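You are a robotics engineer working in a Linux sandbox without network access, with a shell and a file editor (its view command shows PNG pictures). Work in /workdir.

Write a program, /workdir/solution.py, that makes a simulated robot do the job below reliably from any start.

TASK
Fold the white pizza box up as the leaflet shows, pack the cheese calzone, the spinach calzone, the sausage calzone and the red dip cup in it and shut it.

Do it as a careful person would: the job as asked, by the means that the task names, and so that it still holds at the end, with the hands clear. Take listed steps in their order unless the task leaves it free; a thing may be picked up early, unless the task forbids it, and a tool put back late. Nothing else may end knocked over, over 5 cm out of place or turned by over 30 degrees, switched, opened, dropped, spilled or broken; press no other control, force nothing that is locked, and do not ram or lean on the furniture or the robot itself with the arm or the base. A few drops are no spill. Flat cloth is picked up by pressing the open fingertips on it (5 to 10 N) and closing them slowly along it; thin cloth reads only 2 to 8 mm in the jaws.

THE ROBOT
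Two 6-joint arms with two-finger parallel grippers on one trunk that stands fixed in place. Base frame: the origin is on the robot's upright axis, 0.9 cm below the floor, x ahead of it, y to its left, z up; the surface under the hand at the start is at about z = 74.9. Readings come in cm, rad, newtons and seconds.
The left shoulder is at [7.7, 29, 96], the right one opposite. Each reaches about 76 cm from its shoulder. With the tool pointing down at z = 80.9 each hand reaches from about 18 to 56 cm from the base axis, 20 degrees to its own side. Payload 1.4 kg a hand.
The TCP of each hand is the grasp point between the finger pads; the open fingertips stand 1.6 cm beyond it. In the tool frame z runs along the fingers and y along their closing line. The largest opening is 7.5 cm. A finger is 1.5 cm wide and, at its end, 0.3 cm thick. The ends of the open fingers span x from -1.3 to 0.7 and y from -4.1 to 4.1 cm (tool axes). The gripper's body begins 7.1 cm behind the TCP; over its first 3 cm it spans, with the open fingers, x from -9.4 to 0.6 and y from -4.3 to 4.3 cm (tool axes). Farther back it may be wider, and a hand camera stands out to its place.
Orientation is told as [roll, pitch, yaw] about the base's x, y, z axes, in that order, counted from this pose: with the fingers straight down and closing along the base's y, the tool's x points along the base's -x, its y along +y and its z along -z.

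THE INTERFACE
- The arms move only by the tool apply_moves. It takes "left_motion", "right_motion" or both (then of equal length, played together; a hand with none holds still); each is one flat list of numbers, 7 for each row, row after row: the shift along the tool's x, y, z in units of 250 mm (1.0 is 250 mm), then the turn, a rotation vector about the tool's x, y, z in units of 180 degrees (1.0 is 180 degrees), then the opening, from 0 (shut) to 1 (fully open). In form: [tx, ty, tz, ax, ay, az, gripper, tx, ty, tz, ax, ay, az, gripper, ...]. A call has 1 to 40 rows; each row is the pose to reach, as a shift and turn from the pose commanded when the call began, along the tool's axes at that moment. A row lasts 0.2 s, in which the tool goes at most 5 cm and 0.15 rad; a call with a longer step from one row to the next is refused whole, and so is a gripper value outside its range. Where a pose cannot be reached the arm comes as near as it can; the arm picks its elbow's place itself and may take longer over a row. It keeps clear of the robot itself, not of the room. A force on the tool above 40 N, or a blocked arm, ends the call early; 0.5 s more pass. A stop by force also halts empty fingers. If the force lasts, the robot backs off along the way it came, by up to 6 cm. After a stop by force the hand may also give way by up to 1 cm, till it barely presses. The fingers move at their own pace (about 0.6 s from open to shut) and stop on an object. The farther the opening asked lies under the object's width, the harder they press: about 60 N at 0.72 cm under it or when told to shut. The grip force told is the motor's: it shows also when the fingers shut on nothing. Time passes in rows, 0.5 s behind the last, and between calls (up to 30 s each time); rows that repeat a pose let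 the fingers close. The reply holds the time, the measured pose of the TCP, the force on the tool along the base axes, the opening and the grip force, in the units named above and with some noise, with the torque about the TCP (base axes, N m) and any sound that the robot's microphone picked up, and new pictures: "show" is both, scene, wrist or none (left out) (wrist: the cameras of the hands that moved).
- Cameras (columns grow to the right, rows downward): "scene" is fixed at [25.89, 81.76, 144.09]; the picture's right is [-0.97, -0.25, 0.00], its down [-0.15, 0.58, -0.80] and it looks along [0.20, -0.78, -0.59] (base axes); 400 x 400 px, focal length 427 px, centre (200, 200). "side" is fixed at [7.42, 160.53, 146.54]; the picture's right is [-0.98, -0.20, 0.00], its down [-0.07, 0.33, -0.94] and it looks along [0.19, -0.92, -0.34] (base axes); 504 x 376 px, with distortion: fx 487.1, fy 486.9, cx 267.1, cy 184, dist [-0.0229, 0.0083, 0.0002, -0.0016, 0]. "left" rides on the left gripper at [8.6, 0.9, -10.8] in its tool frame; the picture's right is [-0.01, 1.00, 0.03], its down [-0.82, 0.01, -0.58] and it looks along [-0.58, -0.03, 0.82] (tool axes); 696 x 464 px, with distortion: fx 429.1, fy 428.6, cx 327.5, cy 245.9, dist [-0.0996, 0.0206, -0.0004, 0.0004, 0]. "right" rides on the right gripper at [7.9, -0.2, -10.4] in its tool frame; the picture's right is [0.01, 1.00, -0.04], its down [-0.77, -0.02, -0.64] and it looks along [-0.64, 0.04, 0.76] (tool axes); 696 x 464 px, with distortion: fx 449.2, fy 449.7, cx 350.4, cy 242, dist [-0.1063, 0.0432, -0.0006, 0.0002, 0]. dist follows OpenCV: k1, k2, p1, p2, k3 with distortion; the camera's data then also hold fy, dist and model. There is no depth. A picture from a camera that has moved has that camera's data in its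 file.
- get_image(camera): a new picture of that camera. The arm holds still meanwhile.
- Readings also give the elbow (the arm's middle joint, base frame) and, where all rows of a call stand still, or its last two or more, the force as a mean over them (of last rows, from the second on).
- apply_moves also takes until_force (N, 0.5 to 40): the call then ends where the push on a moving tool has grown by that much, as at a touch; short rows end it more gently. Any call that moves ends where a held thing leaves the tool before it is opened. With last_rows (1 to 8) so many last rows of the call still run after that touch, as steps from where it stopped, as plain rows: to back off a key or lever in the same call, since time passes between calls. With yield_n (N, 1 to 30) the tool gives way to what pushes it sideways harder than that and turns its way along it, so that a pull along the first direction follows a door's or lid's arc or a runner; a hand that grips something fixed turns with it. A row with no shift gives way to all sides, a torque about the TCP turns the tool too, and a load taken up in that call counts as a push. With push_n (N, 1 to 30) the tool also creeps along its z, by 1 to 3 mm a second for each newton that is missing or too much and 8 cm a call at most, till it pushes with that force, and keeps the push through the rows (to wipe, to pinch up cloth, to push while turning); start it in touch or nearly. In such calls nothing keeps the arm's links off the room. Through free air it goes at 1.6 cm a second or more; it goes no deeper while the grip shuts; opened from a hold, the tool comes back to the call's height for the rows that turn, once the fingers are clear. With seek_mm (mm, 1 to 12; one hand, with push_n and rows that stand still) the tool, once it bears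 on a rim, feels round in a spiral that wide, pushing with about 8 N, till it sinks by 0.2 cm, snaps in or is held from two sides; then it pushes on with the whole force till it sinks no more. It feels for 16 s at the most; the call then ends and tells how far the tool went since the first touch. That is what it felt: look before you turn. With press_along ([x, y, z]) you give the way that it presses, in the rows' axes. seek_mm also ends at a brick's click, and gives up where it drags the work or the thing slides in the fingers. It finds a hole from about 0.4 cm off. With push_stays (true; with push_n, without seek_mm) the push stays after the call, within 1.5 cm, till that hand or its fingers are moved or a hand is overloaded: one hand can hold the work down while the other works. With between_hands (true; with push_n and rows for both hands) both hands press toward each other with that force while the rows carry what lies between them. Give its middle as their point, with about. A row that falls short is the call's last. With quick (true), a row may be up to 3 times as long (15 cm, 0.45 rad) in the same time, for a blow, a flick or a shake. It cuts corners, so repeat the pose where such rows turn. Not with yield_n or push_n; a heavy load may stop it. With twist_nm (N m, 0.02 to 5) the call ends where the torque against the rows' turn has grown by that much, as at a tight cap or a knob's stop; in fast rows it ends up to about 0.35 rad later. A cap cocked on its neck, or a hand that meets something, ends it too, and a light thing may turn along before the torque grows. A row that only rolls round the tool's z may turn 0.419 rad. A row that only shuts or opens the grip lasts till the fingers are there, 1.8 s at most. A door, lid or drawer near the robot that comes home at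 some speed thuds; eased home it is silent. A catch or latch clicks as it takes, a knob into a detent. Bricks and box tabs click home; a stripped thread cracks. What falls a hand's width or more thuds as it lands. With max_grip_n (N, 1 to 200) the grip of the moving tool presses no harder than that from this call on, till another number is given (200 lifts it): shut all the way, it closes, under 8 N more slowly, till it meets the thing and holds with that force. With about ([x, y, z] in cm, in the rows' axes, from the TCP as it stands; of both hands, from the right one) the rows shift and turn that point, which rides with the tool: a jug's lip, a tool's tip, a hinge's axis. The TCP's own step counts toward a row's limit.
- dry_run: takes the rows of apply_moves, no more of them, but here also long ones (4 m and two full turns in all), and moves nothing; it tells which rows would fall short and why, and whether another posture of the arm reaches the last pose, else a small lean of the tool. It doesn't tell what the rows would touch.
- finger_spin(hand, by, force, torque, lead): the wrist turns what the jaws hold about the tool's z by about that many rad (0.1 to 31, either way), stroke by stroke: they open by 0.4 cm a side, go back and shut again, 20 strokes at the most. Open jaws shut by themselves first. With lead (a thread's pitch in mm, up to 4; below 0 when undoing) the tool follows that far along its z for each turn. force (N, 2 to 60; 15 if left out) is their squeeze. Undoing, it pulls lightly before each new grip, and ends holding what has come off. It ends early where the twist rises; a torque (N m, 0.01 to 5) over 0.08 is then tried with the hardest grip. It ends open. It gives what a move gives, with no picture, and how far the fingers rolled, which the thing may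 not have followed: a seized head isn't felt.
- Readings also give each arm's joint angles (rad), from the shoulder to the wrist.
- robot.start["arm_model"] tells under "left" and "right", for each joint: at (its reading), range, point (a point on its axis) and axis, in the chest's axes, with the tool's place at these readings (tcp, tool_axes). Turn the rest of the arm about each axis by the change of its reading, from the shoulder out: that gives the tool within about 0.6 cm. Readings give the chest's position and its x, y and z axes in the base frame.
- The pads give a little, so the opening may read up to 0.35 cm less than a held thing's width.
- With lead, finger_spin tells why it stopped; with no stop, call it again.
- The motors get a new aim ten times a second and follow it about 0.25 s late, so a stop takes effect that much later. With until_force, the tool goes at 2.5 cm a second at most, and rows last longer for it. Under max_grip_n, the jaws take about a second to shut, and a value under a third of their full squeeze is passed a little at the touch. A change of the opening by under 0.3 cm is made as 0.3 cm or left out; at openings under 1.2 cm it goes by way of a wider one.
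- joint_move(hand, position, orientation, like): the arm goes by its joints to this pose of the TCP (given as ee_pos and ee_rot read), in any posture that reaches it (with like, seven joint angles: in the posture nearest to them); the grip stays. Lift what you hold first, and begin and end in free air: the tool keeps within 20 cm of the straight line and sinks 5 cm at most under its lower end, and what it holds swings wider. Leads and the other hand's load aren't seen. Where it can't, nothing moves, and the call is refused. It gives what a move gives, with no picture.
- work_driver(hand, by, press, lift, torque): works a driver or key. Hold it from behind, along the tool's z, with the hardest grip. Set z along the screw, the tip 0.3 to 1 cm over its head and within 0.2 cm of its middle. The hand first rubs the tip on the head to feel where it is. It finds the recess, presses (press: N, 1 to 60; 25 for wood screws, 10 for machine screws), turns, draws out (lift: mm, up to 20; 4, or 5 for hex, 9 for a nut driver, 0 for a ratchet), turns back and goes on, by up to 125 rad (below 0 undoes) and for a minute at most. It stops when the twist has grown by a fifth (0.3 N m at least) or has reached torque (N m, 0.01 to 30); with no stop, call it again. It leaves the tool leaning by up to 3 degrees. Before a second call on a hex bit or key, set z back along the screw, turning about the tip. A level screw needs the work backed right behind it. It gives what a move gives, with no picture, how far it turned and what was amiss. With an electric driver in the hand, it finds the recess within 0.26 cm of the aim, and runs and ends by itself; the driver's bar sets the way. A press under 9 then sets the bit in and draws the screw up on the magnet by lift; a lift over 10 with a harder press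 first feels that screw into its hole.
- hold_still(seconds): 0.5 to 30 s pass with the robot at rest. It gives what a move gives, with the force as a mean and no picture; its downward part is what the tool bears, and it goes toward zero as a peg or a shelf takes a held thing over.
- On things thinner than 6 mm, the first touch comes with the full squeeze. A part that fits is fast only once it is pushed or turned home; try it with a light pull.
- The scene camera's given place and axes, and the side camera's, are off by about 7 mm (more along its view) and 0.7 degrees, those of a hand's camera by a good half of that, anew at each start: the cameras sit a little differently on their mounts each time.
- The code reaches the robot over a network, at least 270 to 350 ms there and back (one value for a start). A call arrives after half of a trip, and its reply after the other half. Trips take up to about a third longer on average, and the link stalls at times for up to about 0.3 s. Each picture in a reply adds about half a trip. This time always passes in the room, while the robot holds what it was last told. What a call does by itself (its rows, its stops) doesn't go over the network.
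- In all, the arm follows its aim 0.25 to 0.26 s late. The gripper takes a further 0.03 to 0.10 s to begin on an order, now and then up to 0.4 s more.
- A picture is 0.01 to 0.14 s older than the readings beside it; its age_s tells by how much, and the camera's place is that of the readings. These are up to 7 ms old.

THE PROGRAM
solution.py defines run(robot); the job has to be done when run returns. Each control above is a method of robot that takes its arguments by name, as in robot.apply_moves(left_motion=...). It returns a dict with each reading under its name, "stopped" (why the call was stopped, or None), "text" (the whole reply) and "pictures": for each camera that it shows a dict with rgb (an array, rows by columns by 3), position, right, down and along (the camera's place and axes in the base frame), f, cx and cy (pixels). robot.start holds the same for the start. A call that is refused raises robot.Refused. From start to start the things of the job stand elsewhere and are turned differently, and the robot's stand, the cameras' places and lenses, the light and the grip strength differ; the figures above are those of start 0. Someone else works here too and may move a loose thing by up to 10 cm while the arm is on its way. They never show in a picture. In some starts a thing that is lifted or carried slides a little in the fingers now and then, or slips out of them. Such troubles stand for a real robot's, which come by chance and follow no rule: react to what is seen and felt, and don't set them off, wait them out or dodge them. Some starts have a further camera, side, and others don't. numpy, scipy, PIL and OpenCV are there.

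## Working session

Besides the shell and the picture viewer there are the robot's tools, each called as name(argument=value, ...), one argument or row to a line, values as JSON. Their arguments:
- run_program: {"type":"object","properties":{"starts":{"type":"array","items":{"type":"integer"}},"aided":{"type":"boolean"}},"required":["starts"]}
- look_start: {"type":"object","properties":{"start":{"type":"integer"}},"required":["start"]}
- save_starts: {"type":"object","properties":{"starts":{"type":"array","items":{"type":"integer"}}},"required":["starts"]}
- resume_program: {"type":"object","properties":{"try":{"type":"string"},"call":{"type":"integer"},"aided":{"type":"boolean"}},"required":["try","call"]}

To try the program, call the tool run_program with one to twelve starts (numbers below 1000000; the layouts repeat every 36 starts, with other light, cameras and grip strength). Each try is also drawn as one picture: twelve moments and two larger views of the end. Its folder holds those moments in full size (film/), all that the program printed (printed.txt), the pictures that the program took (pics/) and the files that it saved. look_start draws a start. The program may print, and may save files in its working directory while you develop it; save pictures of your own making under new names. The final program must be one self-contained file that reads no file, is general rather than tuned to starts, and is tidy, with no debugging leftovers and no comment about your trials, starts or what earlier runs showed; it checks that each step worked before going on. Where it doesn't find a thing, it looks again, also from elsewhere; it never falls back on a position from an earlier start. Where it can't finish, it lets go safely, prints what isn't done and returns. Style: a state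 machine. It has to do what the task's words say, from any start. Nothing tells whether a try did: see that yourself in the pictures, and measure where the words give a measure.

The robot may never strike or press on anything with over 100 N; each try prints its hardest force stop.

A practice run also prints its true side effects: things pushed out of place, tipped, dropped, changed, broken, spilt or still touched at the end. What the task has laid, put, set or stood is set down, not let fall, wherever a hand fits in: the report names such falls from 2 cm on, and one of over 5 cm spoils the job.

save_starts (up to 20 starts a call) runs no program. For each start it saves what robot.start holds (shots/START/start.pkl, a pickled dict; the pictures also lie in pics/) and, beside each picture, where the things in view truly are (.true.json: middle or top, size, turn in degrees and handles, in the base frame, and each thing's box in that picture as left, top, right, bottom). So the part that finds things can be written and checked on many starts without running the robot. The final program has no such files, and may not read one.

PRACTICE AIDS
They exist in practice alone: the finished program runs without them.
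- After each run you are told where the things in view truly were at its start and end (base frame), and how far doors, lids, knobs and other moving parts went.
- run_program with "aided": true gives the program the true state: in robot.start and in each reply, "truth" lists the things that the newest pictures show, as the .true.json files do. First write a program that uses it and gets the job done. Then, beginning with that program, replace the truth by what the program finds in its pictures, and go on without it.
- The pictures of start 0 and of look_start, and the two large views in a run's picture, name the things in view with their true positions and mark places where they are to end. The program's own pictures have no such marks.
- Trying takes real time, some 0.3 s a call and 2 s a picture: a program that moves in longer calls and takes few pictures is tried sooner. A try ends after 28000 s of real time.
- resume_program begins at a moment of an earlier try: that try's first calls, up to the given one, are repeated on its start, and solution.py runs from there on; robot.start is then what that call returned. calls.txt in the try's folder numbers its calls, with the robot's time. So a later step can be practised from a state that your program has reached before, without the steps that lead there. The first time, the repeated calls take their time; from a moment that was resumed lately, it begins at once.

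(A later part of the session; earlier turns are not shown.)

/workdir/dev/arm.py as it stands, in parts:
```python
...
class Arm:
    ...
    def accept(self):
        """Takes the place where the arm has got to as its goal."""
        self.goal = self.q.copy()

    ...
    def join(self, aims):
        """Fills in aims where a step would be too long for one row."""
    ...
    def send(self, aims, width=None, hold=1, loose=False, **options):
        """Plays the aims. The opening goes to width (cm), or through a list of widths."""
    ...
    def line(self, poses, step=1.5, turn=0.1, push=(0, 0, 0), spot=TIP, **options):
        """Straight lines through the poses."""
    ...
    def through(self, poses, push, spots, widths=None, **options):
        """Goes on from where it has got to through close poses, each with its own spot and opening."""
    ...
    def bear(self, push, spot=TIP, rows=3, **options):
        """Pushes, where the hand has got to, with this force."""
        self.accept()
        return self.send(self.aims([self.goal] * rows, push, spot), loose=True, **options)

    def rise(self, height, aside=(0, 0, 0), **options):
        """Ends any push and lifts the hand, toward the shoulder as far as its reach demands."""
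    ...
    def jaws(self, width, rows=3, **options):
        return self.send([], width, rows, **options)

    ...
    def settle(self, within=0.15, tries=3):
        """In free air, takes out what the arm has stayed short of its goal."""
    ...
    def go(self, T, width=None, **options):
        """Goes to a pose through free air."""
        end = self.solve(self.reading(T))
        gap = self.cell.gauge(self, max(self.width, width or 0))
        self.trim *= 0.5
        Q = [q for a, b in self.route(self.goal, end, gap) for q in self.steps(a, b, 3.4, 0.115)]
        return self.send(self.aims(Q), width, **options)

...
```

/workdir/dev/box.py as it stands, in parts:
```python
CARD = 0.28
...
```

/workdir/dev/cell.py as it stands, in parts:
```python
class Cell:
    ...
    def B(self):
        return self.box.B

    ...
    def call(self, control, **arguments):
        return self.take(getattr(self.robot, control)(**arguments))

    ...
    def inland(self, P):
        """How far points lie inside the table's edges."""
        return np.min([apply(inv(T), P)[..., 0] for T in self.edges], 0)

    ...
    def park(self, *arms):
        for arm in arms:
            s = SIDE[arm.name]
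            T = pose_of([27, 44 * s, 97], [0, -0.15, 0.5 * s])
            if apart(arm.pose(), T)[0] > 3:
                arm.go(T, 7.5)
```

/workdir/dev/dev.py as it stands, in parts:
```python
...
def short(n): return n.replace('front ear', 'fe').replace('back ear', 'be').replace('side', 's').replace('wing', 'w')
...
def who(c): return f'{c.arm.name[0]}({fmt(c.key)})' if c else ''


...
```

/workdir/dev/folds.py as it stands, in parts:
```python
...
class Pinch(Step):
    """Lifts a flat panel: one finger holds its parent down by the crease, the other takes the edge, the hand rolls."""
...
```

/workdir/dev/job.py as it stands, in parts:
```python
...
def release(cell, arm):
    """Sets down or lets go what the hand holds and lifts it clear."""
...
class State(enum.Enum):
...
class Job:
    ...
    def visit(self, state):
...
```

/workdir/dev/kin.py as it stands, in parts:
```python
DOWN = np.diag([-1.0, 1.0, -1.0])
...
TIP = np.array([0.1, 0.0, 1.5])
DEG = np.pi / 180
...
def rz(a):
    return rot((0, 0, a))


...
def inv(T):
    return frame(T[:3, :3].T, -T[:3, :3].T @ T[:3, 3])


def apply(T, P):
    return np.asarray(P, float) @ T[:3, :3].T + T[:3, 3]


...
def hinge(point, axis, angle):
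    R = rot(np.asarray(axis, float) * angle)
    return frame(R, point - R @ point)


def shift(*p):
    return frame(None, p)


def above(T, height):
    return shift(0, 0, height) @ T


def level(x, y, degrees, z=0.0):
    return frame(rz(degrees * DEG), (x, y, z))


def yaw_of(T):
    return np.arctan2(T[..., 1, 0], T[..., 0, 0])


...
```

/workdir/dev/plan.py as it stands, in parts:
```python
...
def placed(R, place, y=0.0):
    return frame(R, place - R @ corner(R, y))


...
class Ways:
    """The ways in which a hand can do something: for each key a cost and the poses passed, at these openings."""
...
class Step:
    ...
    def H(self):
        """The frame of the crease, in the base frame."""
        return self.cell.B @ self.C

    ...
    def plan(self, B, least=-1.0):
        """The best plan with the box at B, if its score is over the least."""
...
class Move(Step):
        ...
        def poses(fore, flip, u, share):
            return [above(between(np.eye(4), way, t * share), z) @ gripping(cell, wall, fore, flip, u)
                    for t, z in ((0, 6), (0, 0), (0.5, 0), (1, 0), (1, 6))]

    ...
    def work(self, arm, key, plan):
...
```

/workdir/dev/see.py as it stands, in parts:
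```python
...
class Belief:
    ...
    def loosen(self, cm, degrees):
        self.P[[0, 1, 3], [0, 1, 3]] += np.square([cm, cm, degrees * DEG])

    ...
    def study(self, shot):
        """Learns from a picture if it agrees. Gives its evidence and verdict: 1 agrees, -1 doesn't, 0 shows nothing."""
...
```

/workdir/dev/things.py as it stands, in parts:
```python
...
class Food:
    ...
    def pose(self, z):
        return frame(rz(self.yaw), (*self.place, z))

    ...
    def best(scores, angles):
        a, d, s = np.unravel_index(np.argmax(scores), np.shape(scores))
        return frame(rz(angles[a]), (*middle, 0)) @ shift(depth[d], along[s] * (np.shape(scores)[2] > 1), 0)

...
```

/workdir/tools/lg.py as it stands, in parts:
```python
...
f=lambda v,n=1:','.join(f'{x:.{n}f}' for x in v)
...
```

```bash
cd /workdir && cat blob; python3 tools/lg.py 068_start18 361 382 side+; cat > dev/x1.py <<'E'
def trial(J, name, arm, key, F, rows, P=0, G=None, w1=.93, lean=3.3, inside=None, steps=True):
    cell = J.cell; s = Pinch(cell, name); D = s.depth; inside = inside or s.inside; opening = D + w1
    arm.go(cell.B @ s.pose(key, 7.5, -inside, -lean, 7)[0], 7.5, show='wrist'); cell.box.loosen(.7, 1.5); cell.study()
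    T, spot = s.pose(key, 7.5, -inside, -lean); T, out = cell.B @ T, s.H[:3, 0]
    arm.line(above(T, 2)); arm.settle(0.2)
    arm.line([above(T, 1), T, above(T, -0.25)], step=0.8)
    arm.bear(-5 * Z, spot * (1, -0.1, 1), 2)
    inward = max(0, (7.6 - inside - D) + .7 - (7.5 - opening) / 2)
    arm.send([shift(*-out * inward * t) @ arm.cmd for t in np.linspace(0, 1, 6)], np.linspace(7.5, opening, 7)[1:], loose=True)
    b0 = np.array(R.b['centre']); o = []
    def st():
        sp = s.pose(key, arm.width, 0, 0)[1]; M = inv(s.H) @ arm.pose(); i, e = apply(M, sp), apply(M, sp * (1, -1, 1)); f = s.H[:3, :3].T @ arm.force
        o.append(f"[a{R.tru[name]:.1f} w{arm.width - D:.2f} g{arm.squeeze:.0f} f{f[0]:.0f},{f[2]:.0f} i{i[0]:.1f} o{e[0] - D:.1f} h{e[2] - i[2]:.2f}]")
    st()
    push = -F * Z - P * out
    arm.bear(push, spot * (1, 0.5, 1)); st()
    if G: arm.jaws(0, 6, max_grip_n=G, loose=True); st()
    spot, start = s.pose(key, arm.width, 0, 0)[1], arm.pose()
    for part in rows:
        if not part: cell.call('hold_still', seconds=2)
        else: arm.through([hinge(apply(start, spot), -s.H[:3, 1], roll * DEG) @ start for roll, _ in part], push, [spot] * len(part), None if G else [D + more for _, more in part])
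        st()
    arm.bear((0, 0, 0)); arm.accept()
    arm.line([above(arm.pose(), 1.2)] * 2, width=7.5, loose=True, max_grip_n=200)
    arm.line(above(arm.pose(), 3))
    print(name, key, F, P, G, *o, 'rest', R.tru[name], 'moved', (np.array(R.b['centre']) - b0)[:2].round(1))


def main(J):
    arm = J.cell.arms['left']; J.cell.park(arm.other); key = (0, 1, 0, 46)
    A = [[(0, .61), (0, .61)], [(2, .61), (4, .61), (5, .3), (6, .3), (8, .3)], [], [], [(10, -.02), (12.5, -.02)], [], [(15, -.02), (17, -.02)], []]
    for F, P, G in ((20, 0, None), (20, 5, None), (20, 0, 8), (20, 4, 10), (24, 3, 12)):
        try: trial(J, 'side-', arm, key, F, A, P, G)
        except Fault as e: print(F, P, G, str(e)[:90]); release(J.cell, arm)
E
./blob 068_start18 19 && ./mk blob x1
```

```text
#!/usr/bin/env python3
"""./blob RUN N : state saved at or before call N"""
import sys,glob,base64,pickle
d=glob.glob(f'/workdir/runs/{sys.argv[1]}*')[0]; e=[e for e in pickle.load(open(d+'/log.pkl','rb')) if 'state' in e and e['n']<=int(sys.argv[2])][-1]
open('/workdir/dev/blob.py','w').write(f"BLOB = '{base64.b64encode(e['state']).decode()}'\n"); print(d,e['n'])
361 l line<work 12.3,3.4,7.2 F -5,-1,-2 w7.5 g0 box -1.2,0.0 -1  9 
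362 l go<park 17.4,-27.6,20.5 F -1,1,-4 w7.5 g0 box 0.0,0.0 -0  9 
363 r go<approach 0.6,-3.8,6.2 F 6,6,1 w0.0 g38 box 0.0,0.0 -0  9 
364 r line<hold 0.6,-4.3,0.5 F 6,7,3 w0.0 g37 box -0.3,-0.3 -0  9 
365 r bear<hold 0.9,-4.2,-0.4 F 1,3,21 w0.0 g37 box -0.3,-0.3 -0  9 
366 l go<approach 13.0,-2.4,7.1 F -0,-2,2 w7.5 g0 box -0.3,-0.4 -0  9 
367 l line<work 12.7,-2.5,3.8 F -1,-0,3 w7.5 g0 box -0.3,-0.4 -0  9 
368 l line<touch_down 12.8,-2.4,1.2 F 3,-8,20 w7.5 g0 box -0.3,-0.4 -0  9 
369 l bear<touch_down 12.8,-2.5,1.3 F 1,-3,12 w7.5 g0 box -0.3,-0.4 -0  9 
370 l line<work 12.5,-2.4,1.2 F 10,-3,9 w7.5 g0 box -0.3,-0.4 -0  9 
371 l through<swing 11.0,-2.5,2.3 F 4,-1,-6 w7.5 g0 box -0.5,-0.4 -0  17 
372 l through<swing 10.5,-2.5,3.2 F 5,0,-5 w7.5 g0 box -0.5,-0.4 -0  29 
373 l through<swing 10.1,-2.5,3.8 F 9,0,-2 w7.5 g0 box -0.5,-0.4 -0  39 
374 l through<swing 9.5,-2.6,4.2 F 8,1,-1 w7.5 g0 box -0.5,-0.4 -0  47 
375 l through<swing 9.0,-2.6,4.5 F 9,1,-0 w7.5 g0 box -0.5,-0.4 -0  54 
376 l through<swing 8.4,-2.5,4.8 F 11,-1,1 w7.5 g1 box -0.5,-0.4 -0  61 
377 l through<swing 7.0,-2.5,5.3 F 9,-1,3 w7.5 g1 box -0.5,-0.4 -0  78 
378 l through<swing 4.7,-2.6,5.0 F 8,-1,4 w7.5 g0 box -0.5,-0.4 -0  106 
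379 l through<swing 3.1,-2.7,3.9 F 6,1,5 w7.5 g0 box -0.5,-0.4 -0  133 
380 l through<swing 2.9,-2.7,3.3 F 9,-3,14 w7.5 g0 box -0.5,-0.4 -0  138 
381 l line<work 10.7,-2.5,9.9 F -4,-1,-1 w7.5 g0 box -0.5,-0.4 -0  74 
382 r line<rise 0.8,-4.3,7.1 F -0,-1,-3 w0.0 g37 box -0.5,-0.4 -0  74 
/workdir/runs/068_start18 19
```

resume_program(
  try="068_start18",
  call=19,
  aided=true,
)

```text
start 18: the program ran to its end; ended at 318 s after 94 calls; force stops 0; side effects: none; picture: runs/069_start18/film.png
truly, at the start (base frame, cm): white pizza box middle [39.9, 17.2, 74.6], turned 179.0 degrees; cheese calzone middle [41.4, 52.7, 75.5], turned -9.0 degrees; white pizza box inside top [39.9, 17.0, 74.7], turned 179.0 degrees; spinach calzone middle [53.3, 48.8, 75.5], turned 56.0 degrees; sausage calzone middle [35.0, -42.9, 75.5], turned 136.0 degrees; red dip cup middle [29.2, -29.8, 75.7], turned 164.0 degrees; white pizza box right front ear middle [27.4, 30.8, 74.6], turned to -0.0 degrees (shut 90.0, open 0.0); white pizza box right side middle [27.1, 17.5, 74.6], turned to 0.0 degrees (shut 90.0, open 0.0); white pizza box front wall middle [40.2, 30.5, 74.6], turned to -0.0 degrees (shut 90.0, open 0.0); white pizza box wall top middle [40.3, 33.5, 74.6], turned to -0.0 degrees (shut 90.0, open 0.0); white pizza box inner wall middle [40.4, 36.4, 74.6], turned to 0.0 degrees (shut 90.0, open 0.0); white pizza box lid flap middle [39.0, -21.3, 74.6], turned to 0.0 degrees (shut 90.0, open 0.0); white pizza box right back ear middle [26.8, 4.3, 74.6], turned to 0.0 degrees (shut 90.0, open 0.0); white pizza box left front ear middle [53.0, 30.1, 74.6], turned to -0.0 degrees (shut 90.0, open 0.0); white pizza box back wall middle [39.6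, 3.9, 74.6], turned to -0.0 degrees (shut 90.0, open 0.0); white pizza box left side middle [52.7, 16.9, 74.6], turned to 0.0 degrees (shut 90.0, open 0.0)
truly, at the end (base frame, cm): white pizza box middle [36.3, 17.1, 74.6], turned -179.0 degrees; cheese calzone middle [41.4, 52.7, 75.5], turned -9.0 degrees; white pizza box inside top [36.3, 17.0, 74.7], turned -179.0 degrees; spinach calzone middle [53.3, 48.8, 75.5], turned 56.0 degrees; sausage calzone middle [35.0, -42.9, 75.5], turned 136.0 degrees; red dip cup middle [29.2, -29.8, 75.7], turned 164.0 degrees; white pizza box left side middle [49.0, 17.3, 75.1], turned to 11.3 degrees (shut 90.0, open 0.0); white pizza box left front ear middle [48.9, 30.5, 75.1], turned to 0.0 degrees (shut 90.0, open 0.0); white pizza box left back ear middle [49.2, 4.0, 75.1], turned to 0.0 degrees (shut 90.0, open 0.0); white pizza box front wall middle [36.2, 30.5, 74.6], turned to 0.0 degrees (shut 90.0, open 0.0); white pizza box back wall middle [36.4, 3.8, 74.6], turned to 0.0 degrees (shut 90.0, open 0.0); white pizza box wall top middle [36.1, 33.5, 74.6], turned to -0.0 degrees (shut 90.0, open 0.0); white pizza box inner wall middle [36.1, 36.4, 74.6], turned to -0.0 degrees (shut 90.0, open 0.0); white pizza box right side middle [23.5, 17.0, 74.6], turned to 0.0 degrees (shut 90.0, open 0.0); white pizza box left lid wing middle [48.3, -9.2, 74.6], turned to 0.0 degrees (shut 90.0, open 0.0); white pizza box right front ear middle [23.4, 30.3, 74.6], turned to 0.1 degrees (shut 90.0, open 0.0)
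truly, parts that move: white pizza box right front ear turns from 90 (shut) to 0 (open) degrees: -0 at the start, -0 to 0.1 on the way, 0.1 at the end; white pizza box right side turns from 90 (shut) to 0 (open) degrees: 0 at the start, 0 to 0 on the way, 0 at the end; white pizza box front wall turns from 90 (shut) to 0 (open) degrees: -0 at the start, -0 to 0.2 on the way, 0 at the end; white pizza box wall top turns from 90 (shut) to 0 (open) degrees: -0 at the start, -0 to -0 on the way, -0 at the end; white pizza box inner wall turns from 90 (shut) to 0 (open) degrees: 0 at the start, 0 to 0 on the way, -0 at the end; white pizza box lid flap turns from 90 (shut) to 0 (open) degrees: 0 at the start, 0 to 0 on the way, 0 at the end; white pizza box right back ear turns from 90 (shut) to 0 (open) degrees: 0 at the start, 0 to 0 on the way, 0 at the end; white pizza box left front ear turns from 90 (shut) to 0 (open) degrees: -0 at the start, -0 to -0 on the way, 0 at the end
side- (0, 1, 0, 46) 20 0 None [a0.7 w1.05 g7 f7,11 i-1.2 o0.0 h-0.30] [a0.7 w1.05 g8 f1,22 i-1.3 o-0.0 h-0.32] [a0.7 w1.01 g20 f1,24 i-1.3 o-0.1 h-0.32] [a9.2 w0.43 g8 f5,18 i-1.1 o-0.5 h0.56] [a9.2 w0.43 g8 f5,18 i-1.1 o-0.5 h0.56] [a9.2 w0.43 g7 f5,18 i-1.1 o-0.5 h0.56] [a0.0 w-0.01 g0 f5,19 i-1.0 o-0.9 h0.94] [a0.0 w-0.01 g0 f3,18 i-1.0 o-0.9 h0.95] [a0.0 w-0.03 g0 f2,18 i-1.1 o-1.1 h1.32] [a0.0 w-0.03 g0 f3,18 i-1.1 o-1.1 h1.32] rest 0.0 moved [-0.5  0. ]
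side- (0, 1, 0, 46) 20 5 None [a0.3 w1.01 g2 f8,11 i-1.2 o-0.0 h-0.34] [a0.4 w1.01 g2 f10,23 i-1.7 o-0.5 h-0.45] [a0.4 w0.96 g22 f6,25 i-1.6 o-0.5 h-0.43] [a0.0 w0.36 g0 f7,18 i-1.7 o-1.1 h0.39] [a0.0 w0.36 g0 f7,19 i-1.7 o-1.2 h0.39] [a0.0 w0.36 g0 f6,20 i-1.7 o-1.2 h0.39] [a0.0 w-0.10 g0 f8,18 i-1.8 o-1.7 h0.76] [a0.0 w-0.10 g0 f6,19 i-1.8 o-1.7 h0.76] [a0.0 w-0.10 g0 f6,20 i-1.9 o-1.9 h1.14] [a0.0 w-0.10 g0 f6,19 i-1.9 o-1.9 h1.14] rest 0.0 moved [-1.4  0. ]
side- (0, 1, 0, 46) 20 0 8 [a0.0 w0.96 g2 f5,8 i-0.9 o0.3 h-0.33] [a0.0 w0.94 g1 f0,20 i-0.9 o0.2 h-0.37] [a0.2 w0.66 g12 f-3,20 i-0.7 o0.1 h-0.36] [a0.0 w0.66 g12 f-1,22 i-0.7 o0.2 h-0.36] [a8.5 w0.61 g10 f5,16 i-0.8 o-0.0 h0.44] [a8.6 w0.61 g10 f4,17 i-0.8 o-0.0 h0.45] [a8.6 w0.61 g10 f5,17 i-0.8 o-0.0 h0.45] [a13.6 w0.59 g8 f4,17 i-0.9 o-0.2 h0.90] [a13.6 w0.59 g9 f4,18 i-0.9 o-0.2 h0.90] [a18.4 w0.57 g7 f4,18 i-1.0 o-0.4 h1.33] [a18.4 w0.57 g7 f3,18 i-1.0 o-0.4 h1.33] rest 4.7 moved [-0.4 -0.1]
side- (0, 1, 0, 46) 20 4 10 [a5.3 w0.98 g5 f8,11 i-1.0 o0.2 h-0.29] [a5.5 w0.98 g5 f5,22 i-1.5 o-0.3 h-0.39] [a5.5 w0.96 g11 f4,21 i-1.5 o-0.3 h-0.39] [a5.5 w0.96 g11 f6,23 i-1.4 o-0.2 h-0.37] [a11.1 w0.96 g9 f8,20 i-1.6 o-0.5 h0.54] [a11.1 w0.94 g10 f7,19 i-1.6 o-0.5 h0.54] [a11.1 w0.94 g10 f6,18 i-1.6 o-0.5 h0.54] [a16.1 w0.91 g8 f7,19 i-1.7 o-0.7 h0.99] [a16.1 w0.91 g8 f7,20 i-1.7 o-0.7 h0.99] [a21.9 w0.87 g11 f6,19 i-1.8 o-0.9 h1.51] [a21.9 w0.87 g10 f6,19 i-1.8 o-0.9 h1.51] rest 7.3 moved [-0.9 -0.1]
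side- (0, 1, 0, 46) 24 3 12 [a7.5 w1.07 g7 f6,10 i-1.2 o0.1 h-0.33] [a7.6 w1.07 g6 f6,25 i-1.6 o-0.3 h-0.41] [a7.6 w1.05 g15 f2,25 i-1.6 o-0.4 h-0.42] [a7.7 w1.05 g15 f5,26 i-1.6 o-0.3 h-0.40] [a17.5 w1.01 g12 f6,22 i-1.7 o-0.5 h0.51] [a17.7 w1.01 g11 f7,22 i-1.7 o-0.5 h0.52] [a17.7 w1.01 g12 f7,21 i-1.7 o-0.5 h0.52] [a23.3 w0.96 g9 f7,23 i-1.8 o-0.7 h1.02] [a23.3 w0.96 g9 f5,22 i-1.8 o-0.7 h1.02] [a28.4 w0.89 g15 f5,22 i-1.9 o-1.0 h1.44] [a28.4 w0.89 g14 f6,22 i-1.9 o-1.0 h1.44] rest 11.3 moved [-1.  -0.1]
[113] END SURVEY faults 0 cpu 1
```

```bash
cd /workdir && grep -il "drag" runs/*/printed.txt old/*.py | tr '\n' ' '; grep -ih "drag" runs/*/printed.txt | cut -c1-200 | head -24; grep -h "def drag" -A22 old/ops*.py | cut -c1-220 | head -50
```

```text
runs/030_start17/printed.txt old/ops2.py old/ops3.py [15] dragged 39.7 7.2 75.1 -166.0 0 |
def drag(W, goal):
    G = inv(W.B) @ goal; opts = []
    for p, s in itertools.product(((0, 0), (0, 8), (0, 16), (5, 5), (0, -6)), range(0, 360, 45)):
        T = placed(rz(s * DEG) @ DOWN, np.r_[p, CARD / 2]); opts.append((0, [shift(0, 0, 4) @ T, T, G @ T]))
    v, A, i, _ = next(ranked(W, opts, 7.5)); away(W, A.other); T = opts[i][1][1]
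    press(A, W.B @ T, 10, 7.5); A.line(goal @ inv(W.B) @ A.pose(), step=1, turn=.05, push=(0, 0, -10))
    for _ in range(2):
        A.line(goal @ inv(W.B) @ W.B @ inv(W.B) @ W.B @ A.chain.fk(A.goal) if 0 else goal @ inv(W.B) @ A.err.true(A.chain.fk(A.goal)), step=1, turn=.05, push=(0, 0, -10))
    lift_off(A); W.say('dragged')


def middle(name):
    """Where the middle of a panel lies along its crease."""
    o = PANELS[name][3]; y = apply(inv(crease(name)), np.c_[o, np.zeros(len(o))])[:, 1]
    return (y.min() + y.max()) / 2 + (1.5 * np.sign(y.sum()) if 'wing' in name else 0)


def pinch(W, name, F=13, roll=46, lean=4.5, hands=SIDE):
    C = crease(name, W.ang); D = depth_of(name) - (.28 if name == 'inner' else 0); inside = 1.3; w = D + inside + .8
    def pose(fore, flip, u, w, x, t, z=CARD / 2):
        U = upright(fore, flip); R = rot((0, -t * DEG, 0)) @ U; spot = corner(R, -np.sign(U[0, 1]) * (w / 2 + .1))
        return frame(R, (x, u + middle(name), z) - R @ spot), spot
    keys = list(itertools.product(range(-40, 41, 10), (1, -1), (0,) if name == 'inner' else (0, -3, 3), (roll, roll - 10)))
--
def drag(W, goal):
    G = inv(W.B) @ goal; opts = []
    for p, s in itertools.product(((0, 0), (0, 8), (0, 16), (5, 5), (0, -6)), range(0, 360, 45)):
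        T = placed(rz(s * DEG) @ DOWN, np.r_[p, CARD / 2]); opts.append((0, [shift(0, 0, 4) @ T, T, G @ T]))
    v, A, i, _ = ranked(W, opts, 7.5)[0]; away(W, A.other); T = opts[i][1][1]
    press(A, W.B @ T, 10, 7.5); A.line(goal @ inv(W.B) @ A.pose(), step=1, turn=.05, push=(0, 0, -10))
    for _ in range(2):
        A.line(goal @ inv(W.B) @ A.err.true(A.chain.fk(A.goal)), step=1, turn=.05, push=(0, 0, -10))
    lift_off(A); W.say('dragged')


def middle(name):
    """Where the middle of a panel lies along its crease."""
    o = PANELS[name][3]; y = apply(inv(crease(name)), np.c_[o, np.zeros(len(o))])[:, 1]
    return (y.min() + y.max()) / 2 + (1.5 * np.sign(y.sum()) if 'wing' in name else 0)


def pinched(name, fore, flip, u, w, x, t, z=CARD / 2):
    U = upright(fore, flip); R = rot((0, -t * DEG, 0)) @ U; spot = corner(R, -np.sign(U[0, 1]) * (w / 2 + .1))
    return frame(R, (x, u + middle(name), z) - R @ spot), spot


def plan_pinch(W, name, roll=46, lean=4.5, hands=SIDE):
```

```bash
cd /workdir && cat > dev/x1.py <<'E'
def trial(J, s, arm, key, F, G, P=0, w1=.93, lean=3.3, top=15):
    cell = J.cell; name = s.name; D = s.depth; inside = s.inside; opening = D + w1
    arm.go(cell.B @ s.pose(key, 7.5, -inside, -lean, 7)[0], 7.5, show='wrist'); cell.box.loosen(.7, 1.5); cell.study()
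    T, spot = s.pose(key, 7.5, -inside, -lean); T, out = cell.B @ T, s.H[:3, 0]
    arm.line(above(T, 2)); arm.settle(0.2)
    arm.line([above(T, 1), T, above(T, -0.25)], step=0.8)
    arm.bear(-5 * Z, spot * (1, -0.1, 1), 2)
    inward = max(0, 1.15 - (7.5 - opening) / 2)
    arm.send([shift(*-out * inward * t) @ arm.cmd for t in np.linspace(0, 1, 6)], np.linspace(7.5, opening, 7)[1:], loose=True)
    o = [f'g{arm.squeeze:.0f}']
    push = -F * Z - P * out
    arm.bear(push, spot * (1, 0.5, 1)); o.append(f'f{arm.force[2]:.0f}')
    arm.jaws(0, 6, max_grip_n=G, loose=True); o.append(f'w{arm.width - D:.1f}g{arm.squeeze:.0f}')
    spot, start = s.pose(key, arm.width, 0, 0)[1], arm.pose(); part = np.linspace(0, top, 6)
    arm.through([hinge(apply(start, spot), -s.H[:3, 1], roll * DEG) @ start for roll in part], push, [spot] * len(part))
    o.append(f"w{arm.width - D:.1f}g{arm.squeeze:.0f}f{arm.force[2]:.0f} A{R.tru[name] + R.tru['rim'] * (name == 'inner'):.0f}")
    arm.jaws(arm.width + .35, loose=True, max_grip_n=200)
    arm.bear((0, 0, 0)); arm.accept()
    arm.line([above(arm.pose(), 1.2)] * 2, width=7.5, loose=True)
    arm.line(above(arm.pose(), 3))
    return '[' + ' '.join(o) + ']'


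def drag(J, dx, dy, turn, F):
    cell = J.cell; G = level(dx, dy, 0) @ hinge(np.array([0, 8.5, 0]), Z, turn * DEG)
    c = Ways(itertools.product((0, 5, -5), (8.5, 4, 13), range(0, 360, 45)), lambda x, y, s: .03 * np.hypot(x, y - 8.5), lambda x, y, s: [A @ placed(rz(s * DEG) @ DOWN, np.array([x, y, CARD / 2])) for A in (shift(0, 0, 6), np.eye(4), G)], 7.5).best(cell, *cell.arms.values())
    if not c: return print('no drag')
    arm = c.arm; cell.park(arm.other); arm.go(cell.B @ c.poses[0], 7.5, show='wrist'); cell.study(); T = cell.B @ c.poses[1]
    b0 = level(*R.b['centre'][:2], R.b['yaw'])
    arm.line([above(T, 1), T, above(T, -.3)]); arm.bear(-F * Z); T0 = arm.pose(); W = cell.B @ G @ inv(cell.B); way = (W @ T0 - T0)[:3, 3]; way /= max(1, np.linalg.norm(way))
    arm.accept(); arm.line(W @ T0, .7, .05, push=-F * Z + .45 * F * way, loose=True); f = cell.B[:3, :3].T @ arm.force
    M = inv(cell.B) @ arm.pose() @ inv(T0) @ cell.B; N = inv(b0) @ level(*R.b['centre'][:2], R.b['yaw']); p = apply(c.poses[1], TIP)
    print('drag', who(c), (dx, dy, turn, F), 'hand', (apply(M, p) - p)[:2].round(1), round(yaw_of(M) / DEG), 'box', (apply(N, p) - p)[:2].round(1), round(yaw_of(N) / DEG), f.round())
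    cell.box.B = cell.B @ N; cell.box.loosen(1, 2); arm.rise(7, show='wrist'); cell.study()


def main(J):
    J.visit(State.SURVEY); cell = J.cell; sg = -np.sign(cell.B[0, 0]); tag = '+' if sg > 0 else '-'
    for a in ((-4 * sg, 0, 0, 12), (0, 4, 0, 7), (0, 0, 12, 12), (0, -4, -12, 18)):
        try: drag(J, *a)
        except Fault as e:
            print(a, str(e)[:90])
            for arm in cell.arms.values(): release(cell, arm)
    for name in ('side+', 'side-', 'inner', 'wing' + tag, 'flap'):
        s = Pinch(cell, name); plan = s.plan(cell.B); out = []
        if not plan.work or plan.work.blockers: continue
        arm, key = plan.work.arm, plan.work.key
        for F, G in ((20, 8), (23, 12)):
            try: cell.park(arm.other); out.append(trial(J, s, arm, key, F, G))
            except Fault as e: out.append(str(e)[:70]); release(cell, arm)
        print(R.n, short(name), who(plan.work), f'in{cell.inland(apply(s.H, (s.depth, key[2] + s.middle, 0))):.1f}', *out)
E
./mk x1
```

```text
(no output)
```

run_program(
  starts=[11,25,37,65],
  aided=true,
)

```text
start 11: the program ran to its end; ended at 463 s after 168 calls; force stops 1, the hardest at 45 N; side effects: none; picture: runs/070_start11/film.png
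truly, at the start (base frame, cm): white pizza box middle [35.1, 24.9, 74.3], turned -179.0 degrees; cheese calzone middle [57.2, -20.5, 75.1], turned 58.0 degrees; white pizza box inside top [35.1, 24.8, 74.4], turned -179.0 degrees; spinach calzone middle [48.1, 52.4, 75.1], turned 96.0 degrees; sausage calzone middle [30.3, 55.9, 75.1], turned -27.0 degrees; red dip cup middle [35.5, -21.8, 75.4], turned -22.0 degrees; white pizza box right front ear middle [22.1, 38.0, 74.3], turned to -0.0 degrees (shut 90.0, open 0.0); white pizza box right side middle [22.3, 24.7, 74.3], turned to 0.0 degrees (shut 90.0, open 0.0); white pizza box front wall middle [34.9, 38.2, 74.3], turned to -0.0 degrees (shut 90.0, open 0.0); white pizza box wall top middle [34.9, 41.2, 74.3], turned to -0.0 degrees (shut 90.0, open 0.0); white pizza box lid flap middle [35.8, -13.5, 74.3], turned to 0.0 degrees (shut 90.0, open 0.0); white pizza box inner wall middle [34.8, 44.2, 74.3], turned to 0.0 degrees (shut 90.0, open 0.0); white pizza box right back ear middle [22.6, 11.5, 74.3], turned to 0.0 degrees (shut 90.0, open 0.0); white pizza box back wall middle [35.4, 11.6, 74.3], turned to -0.0 degrees (shut 90.0, open 0.0); white pizza box left front ear middle [47.7, 38.4, 74.3], turned to -0.0 degrees (shut 90.0, open 0.0); white pizza box left side middle [48.0, 25.1, 74.3], turned to 0.0 degrees (shut 90.0, open 0.0)
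truly, at the end (base frame, cm): white pizza box middle [39.6, 27.2, 74.3], turned 177.0 degrees; cheese calzone middle [57.2, -20.5, 75.1], turned 58.0 degrees; white pizza box inside top [39.6, 27.0, 74.4], turned 177.0 degrees; spinach calzone middle [48.0, 53.4, 75.1], turned 97.0 degrees; sausage calzone middle [30.3, 55.9, 75.1], turned -27.0 degrees; red dip cup middle [35.5, -21.8, 75.4], turned -22.0 degrees; white pizza box lid flap middle [37.3, -11.2, 74.3], turned to 0.1 degrees (shut 90.0, open 0.0); white pizza box lid middle [38.0, 1.1, 74.3], turned to 0.0 degrees (shut 90.0, open 0.0); white pizza box right lid wing middle [26.2, 1.4, 74.3], turned to 2.1 degrees (shut 90.0, open 0.0); white pizza box left lid wing middle [49.8, 0.0, 74.3], turned to 0.0 degrees (shut 90.0, open 0.0); white pizza box back wall middle [38.8, 13.9, 74.3], turned to -0.0 degrees (shut 90.0, open 0.0); white pizza box right back ear middle [26.0, 14.7, 74.3], turned to 0.0 degrees (shut 90.0, open 0.0); white pizza box left back ear middle [51.6, 13.2, 74.4], turned to 0.0 degrees (shut 90.0, open 0.0); white pizza box right side middle [26.8, 27.9, 74.3], turned to 1.8 degrees (shut 90.0, open 0.0); white pizza box left side middle [52.4, 26.4, 74.4], turned to 2.4 degrees (shut 90.0, open 0.0); filling hopper middle [64.5, -55.1, 77.4], turned 96.0 degrees
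truly, parts that move: white pizza box right front ear turns from 90 (shut) to 0 (open) degrees: -0 at the start, -0 to -0 on the way, -0 at the end; white pizza box right side turns from 90 (shut) to 0 (open) degrees: 0 at the start, 0 to 17.4 on the way, 1.8 at the end; white pizza box front wall turns from 90 (shut) to 0 (open) degrees: -0 at the start, -0.1 to -0 on the way, 0 at the end; white pizza box wall top turns from 90 (shut) to 0 (open) degrees: -0 at the start, -0 to 7.9 on the way, 0 at the end; white pizza box lid flap turns from 90 (shut) to 0 (open) degrees: 0 at the start, 0 to 14.6 on the way, 0.1 at the end; white pizza box inner wall turns from 90 (shut) to 0 (open) degrees: 0 at the start, -0.1 to 7.3 on the way, -0 at the end; white pizza box right back ear turns from 90 (shut) to 0 (open) degrees: 0 at the start, 0 to 0 on the way, 0 at the end; white pizza box back wall turns from 90 (shut) to 0 (open) degrees: -0 at the start, -0 to -0 on the way, -0 at the end
drag l(0,8.5,90) (np.float64(-4.0), 0, 0, 12) hand [-4.4 -0.4] -1 box [-3.6 -0. ] 1 [ 8. -1. 10.]
drag l(0,8.5,90) (0, 4, 0, 7) hand [0.1 4.1] 1 box [-0.   2.9] -2 [ 3. -5.  8.]
drag l(0,8.5,90) (0, 0, 12, 12) hand [0.1 0.3] 10 box [0. 0.] 0 [ 2. -1. 14.]
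drag l(0,8.5,90) (0, -4, -12, 18) hand [ 0.2 -5.2] -10 box [-0.1 -4.2] -4 [-1.  8. 15.]
64 s+ l(0,1,-3,46) in3.4 [g2 f21 w0.6g7 w-0.9g0f12 A0] [g1 f24 w0.7g9 w0.6g12f21 A17]
88 s- l(0,-1,0,46) in33.3 [g2 f21 w1.0g6 w-0.9g0f19 A0] [g3 f24 w1.0g14 w0.9g10f21 A18]
113 inner l(0,1,0,46) in15.8 left arm: , approached as far as the arm can: row 1 (row 1: the arm ca left arm: stopped in row 2 (left hand): the force on the tool passed i
139 w+ r(-10,1,-4,46) in0.3 [g4 f23 w0.9g6 w-0.9g0f20 A0] [g3 f28 w0.8g14 w0.7g10f26 A18]
168 flap l(20,-1,0,46) in11.6 [g5 f22 w-0.1g6 w-1.6g0f20 A0] [g1 f24 w0.0g9 w-0.1g10f21 A15]
[168] END SURVEY faults 0 cpu 9

start 25: the program ran to its end; ended at 473 s after 175 calls; force stops 0; side effects: none; picture: runs/070_start25/film.png
truly, at the start (base frame, cm): white pizza box middle [42.9, 12.0, 74.2], turned -166.0 degrees; cheese calzone middle [37.8, 40.8, 75.0], turned 59.0 degrees; white pizza box inside top [43.0, 11.8, 74.3], turned -166.0 degrees; spinach calzone middle [58.5, 44.3, 75.0], turned -174.0 degrees; sausage calzone middle [64.7, -42.7, 75.0], turned 81.0 degrees; red dip cup middle [42.9, -39.3, 75.3], turned -122.0 degrees; white pizza box right back ear middle [33.8, -4.0, 74.2], turned to 0.0 degrees (shut 90.0, open 0.0); white pizza box right lid wing middle [38.0, -16.6, 74.2], turned to 0.0 degrees (shut 90.0, open 0.0); white pizza box back wall middle [46.2, -0.9, 74.2], turned to -0.0 degrees (shut 90.0, open 0.0); white pizza box right side middle [30.5, 8.8, 74.2], turned to 0.0 degrees (shut 90.0, open 0.0); white pizza box lid middle [49.4, -13.4, 74.2], turned to 0.0 degrees (shut 90.0, open 0.0); white pizza box right front ear middle [27.3, 21.6, 74.2], turned to -0.0 degrees (shut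 90.0, open 0.0); white pizza box front wall middle [39.7, 24.9, 74.2], turned to -0.0 degrees (shut 90.0, open 0.0); white pizza box wall top middle [38.9, 27.8, 74.2], turned to -0.0 degrees (shut 90.0, open 0.0); white pizza box inner wall middle [38.2, 30.6, 74.2], turned to 0.0 degrees (shut 90.0, open 0.0); white pizza box lid flap middle [52.5, -25.3, 74.2], turned to 0.0 degrees (shut 90.0, open 0.0)
truly, at the end (base frame, cm): white pizza box middle [47.7, 13.7, 74.2], turned -167.0 degrees; cheese calzone middle [37.8, 40.8, 75.0], turned 59.0 degrees; white pizza box inside top [47.7, 13.5, 74.3], turned -167.0 degrees; spinach calzone middle [58.5, 44.3, 75.0], turned -174.0 degrees; sausage calzone middle [64.7, -42.7, 75.0], turned 81.0 degrees; red dip cup middle [42.9, -39.3, 75.3], turned -122.0 degrees; white pizza box lid flap middle [56.3, -23.8, 74.3], turned to 3.5 degrees (shut 90.0, open 0.0); white pizza box lid middle [53.6, -11.8, 74.2], turned to 0.0 degrees (shut 90.0, open 0.0); white pizza box left lid wing middle [65.1, -9.5, 74.2], turned to 0.0 degrees (shut 90.0, open 0.0); white pizza box right lid wing middle [42.1, -14.8, 74.2], turned to 1.4 degrees (shut 90.0, open 0.0); white pizza box back wall middle [50.7, 0.7, 74.2], turned to -0.0 degrees (shut 90.0, open 0.0); white pizza box left back ear middle [63.1, 3.6, 74.3], turned to 0.1 degrees (shut 90.0, open 0.0); white pizza box right back ear middle [38.2, -2.1, 74.3], turned to 0.0 degrees (shut 90.0, open 0.0); white pizza box inner wall middle [43.3, 32.4, 74.2], turned to -0.1 degrees (shut 90.0, open 0.0); white pizza box right front ear middle [32.2, 23.7, 74.3], turned to -0.0 degrees (shut 90.0, open 0.0); white pizza box wall top middle [44.0, 29.5, 74.2], turned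 to 0.7 degrees (shut 90.0, open 0.0)
truly, parts that move: white pizza box right back ear turns from 90 (shut) to 0 (open) degrees: 0 at the start, 0 to 0 on the way, 0 at the end; white pizza box right lid wing turns from 90 (shut) to 0 (open) degrees: 0 at the start, 0 to 16.8 on the way, 1.4 at the end; white pizza box back wall turns from 90 (shut) to 0 (open) degrees: -0 at the start, -0 to -0 on the way, -0 at the end; white pizza box right side turns from 90 (shut) to 0 (open) degrees: 0 at the start, 0 to 18.6 on the way, 3.1 at the end; white pizza box lid turns from 90 (shut) to 0 (open) degrees: 0 at the start, 0 to 0 on the way, 0 at the end; white pizza box right front ear turns from 90 (shut) to 0 (open) degrees: -0 at the start, -0 to -0 on the way, -0 at the end; white pizza box front wall turns from 90 (shut) to 0 (open) degrees: -0 at the start, -0.1 to 0.1 on the way, -0 at the end; white pizza box wall top turns from 90 (shut) to 0 (open) degrees: -0 at the start, -0 to 8.7 on the way, 0.7 at the end
drag l(0,8.5,45) (np.float64(-4.0), 0, 0, 12) hand [-4.1  0.3] 0 box [-3.2  0.4] 1 [ 9. -4. 12.]
drag l(0,4,45) (0, 4, 0, 7) hand [0.1 4.1] 0 box [-0.2  2.9] -1 [ 4. -8.  8.]
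drag l(0,4,45) (0, 0, 12, 12) hand [1.3 0.3] 9 box [0.4 0. ] 0 [ 1. -5. 14.]
drag l(0,4,225) (0, -4, -12, 18) hand [-1.  -4.9] -10 box [-0.9 -4.3] -3 [-0.  8. 17.]
63 s+ l(40,-1,0,46) in3.2 [g1 f23 w0.7g8 w0.4g14f24 A16] [g1 f28 w0.8g9 w0.7g13f28 A19]
93 s- l(-40,1,6,46) in33.6 [g7 f21 w1.0g6 w0.8g11f19 A18] [g3 f25 w0.8g15 w0.7g10f19 A20]
119 inner l(0,1,2.5,46) in13.8 [g0 f23 w0.7g10 w0.6g7f20 A17] [g2 f25 w0.6g9 w0.5g15f23 A16]
147 w+ l(40,-1,-4,36) in8.2 [g3 f27 w0.8g6 w-0.8g0f22 A0] [g2 f26 w0.7g11 w0.7g11f28 A17]
175 flap r(20,-1,0,46) in25.8 [g1 f25 w0.7g7 w-0.4g0f16 A1] [g4 f26 w1.0g12 w0.9g10f20 A19]
[175] END SURVEY faults 0 cpu 9

start 37: the program ran to its end; ended at 476 s after 175 calls; force stops 0; side effects: none; picture: runs/070_start37/film.png
truly, at the start (base frame, cm): white pizza box middle [44.6, 11.2, 73.4], turned 159.0 degrees; cheese calzone middle [59.7, -37.8, 74.3], turned -35.0 degrees; white pizza box inside top [44.6, 11.1, 73.6], turned 159.0 degrees; spinach calzone middle [69.2, 30.2, 74.3], turned 45.0 degrees; sausage calzone middle [31.9, 38.5, 74.3], turned 71.0 degrees; red dip cup middle [30.1, -39.9, 74.6], turned -95.0 degrees; white pizza box right side middle [32.6, 15.8, 73.4], turned to 0.0 degrees (shut 90.0, open 0.0); white pizza box right back ear middle [28.0, 3.4, 73.4], turned to 0.0 degrees (shut 90.0, open 0.0); white pizza box right front ear middle [37.3, 28.2, 73.4], turned to -0.0 degrees (shut 90.0, open 0.0); white pizza box lid flap middle [31.1, -24.8, 73.4], turned to 0.0 degrees (shut 90.0, open 0.0); white pizza box back wall middle [39.9, -1.2, 73.4], turned to -0.0 degrees (shut 90.0, open 0.0); white pizza box front wall middle [49.3, 23.7, 73.4], turned to -0.0 degrees (shut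 90.0, open 0.0); white pizza box wall top middle [50.4, 26.5, 73.4], turned to -0.0 degrees (shut 90.0, open 0.0); white pizza box inner wall middle [51.4, 29.3, 73.4], turned to 0.0 degrees (shut 90.0, open 0.0); white pizza box right lid wing middle [24.2, -9.4, 73.4], turned to 0.0 degrees (shut 90.0, open 0.0); white pizza box left side middle [56.6, 6.7, 73.4], turned to 0.0 degrees (shut 90.0, open 0.0)
truly, at the end (base frame, cm): white pizza box middle [49.5, 10.6, 73.5], turned 158.0 degrees; cheese calzone middle [59.7, -37.8, 74.3], turned -35.0 degrees; white pizza box inside top [49.4, 10.5, 73.6], turned 158.0 degrees; spinach calzone middle [69.9, 30.4, 74.3], turned 52.0 degrees; sausage calzone middle [31.9, 38.5, 74.3], turned 71.0 degrees; red dip cup middle [30.1, -39.9, 74.6], turned -95.0 degrees; white pizza box lid flap middle [35.0, -25.0, 73.6], turned to 2.8 degrees (shut 90.0, open 0.0); white pizza box lid middle [39.7, -13.6, 73.4], turned to 0.0 degrees (shut 90.0, open 0.0); white pizza box left lid wing middle [50.5, -18.4, 73.5], turned to 0.1 degrees (shut 90.0, open 0.0); white pizza box right lid wing middle [28.6, -9.5, 73.5], turned to 1.3 degrees (shut 90.0, open 0.0); white pizza box back wall middle [44.5, -1.7, 73.5], turned to -0.0 degrees (shut 90.0, open 0.0); white pizza box left back ear middle [56.4, -6.5, 73.5], turned to 0.0 degrees (shut 90.0, open 0.0); white pizza box right back ear middle [32.6, 3.1, 73.5], turned to 0.0 degrees (shut 90.0, open 0.0); white pizza box right front ear middle [42.6, 27.7, 73.5], turned to -0.0 degrees (shut 90.0, open 0.0); white pizza box right side middle [37.6, 15.4, 73.5], turned to 0.5 degrees (shut 90.0, open 0.0); white pizza box inner wall middle [56.7, 28.5, 73.5], turned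 to -0.0 degrees (shut 90.0, open 0.0)
truly, parts that move: white pizza box right side turns from 90 (shut) to 0 (open) degrees: 0 at the start, 0 to 16.2 on the way, 0.5 at the end; white pizza box right back ear turns from 90 (shut) to 0 (open) degrees: 0 at the start, 0 to 0 on the way, 0 at the end; white pizza box right front ear turns from 90 (shut) to 0 (open) degrees: -0 at the start, -0 to -0 on the way, -0 at the end; white pizza box lid flap turns from 90 (shut) to 0 (open) degrees: 0 at the start, 0 to 18.5 on the way, 2.8 at the end; white pizza box back wall turns from 90 (shut) to 0 (open) degrees: -0 at the start, -0.1 to -0 on the way, -0 at the end; white pizza box front wall turns from 90 (shut) to 0 (open) degrees: -0 at the start, -0.1 to -0 on the way, -0 at the end; white pizza box wall top turns from 90 (shut) to 0 (open) degrees: -0 at the start, -0 to 8.2 on the way, 0.6 at the end; white pizza box inner wall turns from 90 (shut) to 0 (open) degrees: 0 at the start, -0.2 to 8.1 on the way, -0 at the end
drag l(0,8.5,90) (np.float64(-4.0), 0, 0, 12) hand [-4.2  0.1] 0 box [-3.6  0.2] 1 [11. -2. 12.]
drag l(0,8.5,90) (0, 4, 0, 7) hand [0.1 3.8] 0 box [-0.1  2.4] 0 [ 6. -6.  8.]
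drag r(0,8.5,315) (0, 0, 12, 12) hand [ 0.5 -0.5] 11 box [-0.  0.] 0 [ 1. -5. 12.]
drag l(0,8.5,90) (0, -4, -12, 18) hand [-0.2 -4.4] -12 box [-0.2 -3.1] -2 [-2.  7. 16.]
70 s+ r(-40,1,0,46) in10.2 [g3 f26 w0.9g6 w-1.0g0f23 A0] [g1 f28 w0.8g8 w0.8g14f28 A16]
98 s- r(40,-1,-6,46) in38.2 [g0 f24 w0.8g9 w-0.7g0f17 A0] [g0 f28 w0.3g9 w0.2g12f20 A15]
124 inner l(-10,1,2.5,46) in18.8 [g3 f24 w0.8g11 w0.7g8f18 A16] [g1 f25 w0.8g10 w0.6g12f19 A16]
150 w+ r(-10,1,0,46) in3.5 [g5 f23 w1.0g5 w-1.1g0f19 A0] [g5 f26 w1.0g12 w0.9g8f24 A17]
175 flap r(10,-1,0,46) in13.4 [g2 f24 w0.7g10 w0.6g6f22 A16] [g4 f27 w1.0g13 w0.9g8f24 A18]
[175] END SURVEY faults 0 cpu 10

start 65: the program ran to its end; ended at 379 s after 142 calls; force stops 0; side effects: none; picture: runs/070_start65/film.png
truly, at the start (base frame, cm): white pizza box middle [45.3, 1.0, 74.0], turned 174.0 degrees; cheese calzone middle [46.8, 27.3, 74.9], turned -25.0 degrees; white pizza box inside top [45.3, 0.8, 74.1], turned 174.0 degrees; spinach calzone middle [67.3, 27.2, 74.9], turned -26.0 degrees; sausage calzone middle [58.1, -41.2, 74.9], turned 1.0 degrees; red dip cup middle [43.9, -43.1, 75.1], turned 96.0 degrees; white pizza box right back ear middle [31.2, -10.8, 74.0], turned to 0.0 degrees (shut 90.0, open 0.0); white pizza box right lid wing middle [30.7, -24.1, 74.0], turned to 0.0 degrees (shut 90.0, open 0.0); white pizza box back wall middle [43.9, -12.3, 74.0], turned to -0.0 degrees (shut 90.0, open 0.0); white pizza box lid middle [42.5, -25.0, 74.0], turned to 0.0 degrees (shut 90.0, open 0.0); white pizza box right side middle [32.6, 2.3, 74.0], turned to 0.0 degrees (shut 90.0, open 0.0); white pizza box lid flap middle [41.2, -37.3, 74.0], turned to 0.0 degrees (shut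 90.0, open 0.0); white pizza box left lid wing middle [54.2, -26.7, 74.0], turned to 0.0 degrees (shut 90.0, open 0.0); white pizza box right front ear middle [34.0, 15.5, 74.0], turned to -0.0 degrees (shut 90.0, open 0.0); white pizza box left back ear middle [56.6, -13.6, 74.0], turned to 0.0 degrees (shut 90.0, open 0.0); white pizza box inner wall middle [47.4, 20.1, 74.0], turned to 0.0 degrees (shut 90.0, open 0.0)
truly, at the end (base frame, cm): white pizza box middle [49.9, 3.8, 74.0], turned 170.0 degrees; cheese calzone middle [47.3, 29.4, 74.9], turned -10.0 degrees; white pizza box inside top [49.9, 3.6, 74.1], turned 170.0 degrees; spinach calzone middle [67.3, 27.2, 74.9], turned -26.0 degrees; sausage calzone middle [58.2, -41.5, 74.9], turned 5.0 degrees; red dip cup middle [43.8, -43.8, 75.1], turned 95.0 degrees; white pizza box lid flap middle [43.2, -34.1, 74.1], turned to 1.9 degrees (shut 90.0, open 0.0); white pizza box lid middle [45.4, -21.9, 74.0], turned to 0.0 degrees (shut 90.0, open 0.0); white pizza box right lid wing middle [33.7, -20.2, 74.2], turned to 4.4 degrees (shut 90.0, open 0.0); white pizza box left lid wing middle [56.9, -24.3, 74.0], turned to 0.0 degrees (shut 90.0, open 0.0); white pizza box back wall middle [47.6, -9.3, 74.0], turned to -0.0 degrees (shut 90.0, open 0.0); white pizza box right back ear middle [35.0, -7.0, 74.1], turned to 0.0 degrees (shut 90.0, open 0.0); white pizza box left back ear middle [60.2, -11.5, 74.0], turned to 0.1 degrees (shut 90.0, open 0.0); white pizza box right front ear middle [39.7, 19.1, 74.1], turned to 0.0 degrees (shut 90.0, open 0.0); white pizza box right side middle [37.3, 6.1, 74.1], turned to 1.7 degrees (shut 90.0, open 0.0); white pizza box inner wall middle [53.3, 22.8,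 74.0], turned to -0.1 degrees (shut 90.0, open 0.0)
truly, parts that move: white pizza box right back ear turns from 90 (shut) to 0 (open) degrees: 0 at the start, 0 to 0 on the way, 0 at the end; white pizza box right lid wing turns from 90 (shut) to 0 (open) degrees: 0 at the start, 0 to 21.4 on the way, 4.4 at the end; white pizza box back wall turns from 90 (shut) to 0 (open) degrees: -0 at the start, -0 to -0 on the way, -0 at the end; white pizza box lid turns from 90 (shut) to 0 (open) degrees: 0 at the start, -0.1 to 0 on the way, 0 at the end; white pizza box right side turns from 90 (shut) to 0 (open) degrees: 0 at the start, 0 to 17 on the way, 1.7 at the end; white pizza box lid flap turns from 90 (shut) to 0 (open) degrees: 0 at the start, 0 to 17.6 on the way, 1.9 at the end; white pizza box left lid wing turns from 90 (shut) to 0 (open) degrees: 0 at the start, 0 to 0 on the way, 0 at the end; white pizza box right front ear turns from 90 (shut) to 0 (open) degrees: -0 at the start, -0 to -0 on the way, 0 at the end
drag r(0,8.5,135) (np.float64(-4.0), 0, 0, 12) hand [-4.3  0.1] 0 box [-3.7 -0.1] 2 [11.  4. 12.]
drag r(0,8.5,135) (0, 4, 0, 7) hand [0.3 3.8] 0 box [0.3 2. ] 1 [-5. -6.  6.]
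drag r(0,8.5,135) (0, 0, 12, 12) hand [-0.3  0.2] 11 box [-0. -0.] 0 [ 1.  2. 12.]
drag r(0,8.5,135) (0, -4, -12, 18) hand [ 0.5 -5.6] -11 box [ 0.2 -4.3] -6 [ 4.  8. 18.]
63 s+ r(-40,1,0,46) in3.8 [g0 f27 w1.0g10 w-1.0g0f22 A0] [g1 f32 w0.9g11 w0.7g12f27 A17]
90 inner l(-20,1,0,46) in23.1 [g2 f24 w0.7g10 w0.6g5f20 A16] [g1 f27 w0.8g10 w0.6g8f25 A17]
116 w+ r(-30,1,0,36) in-0.3 [g3 f24 w0.7g10 w0.6g7f21 A18] [g4 f26 w1.0g14 w0.9g10f25 A21]
142 flap r(0,-1,0,46) in11.5 [g5 f22 w1.0g10 w0.9g7f22 A17] [g6 f25 w1.0g14 w1.0g11f23 A18]
[142] END SURVEY faults 0 cpu 9
```

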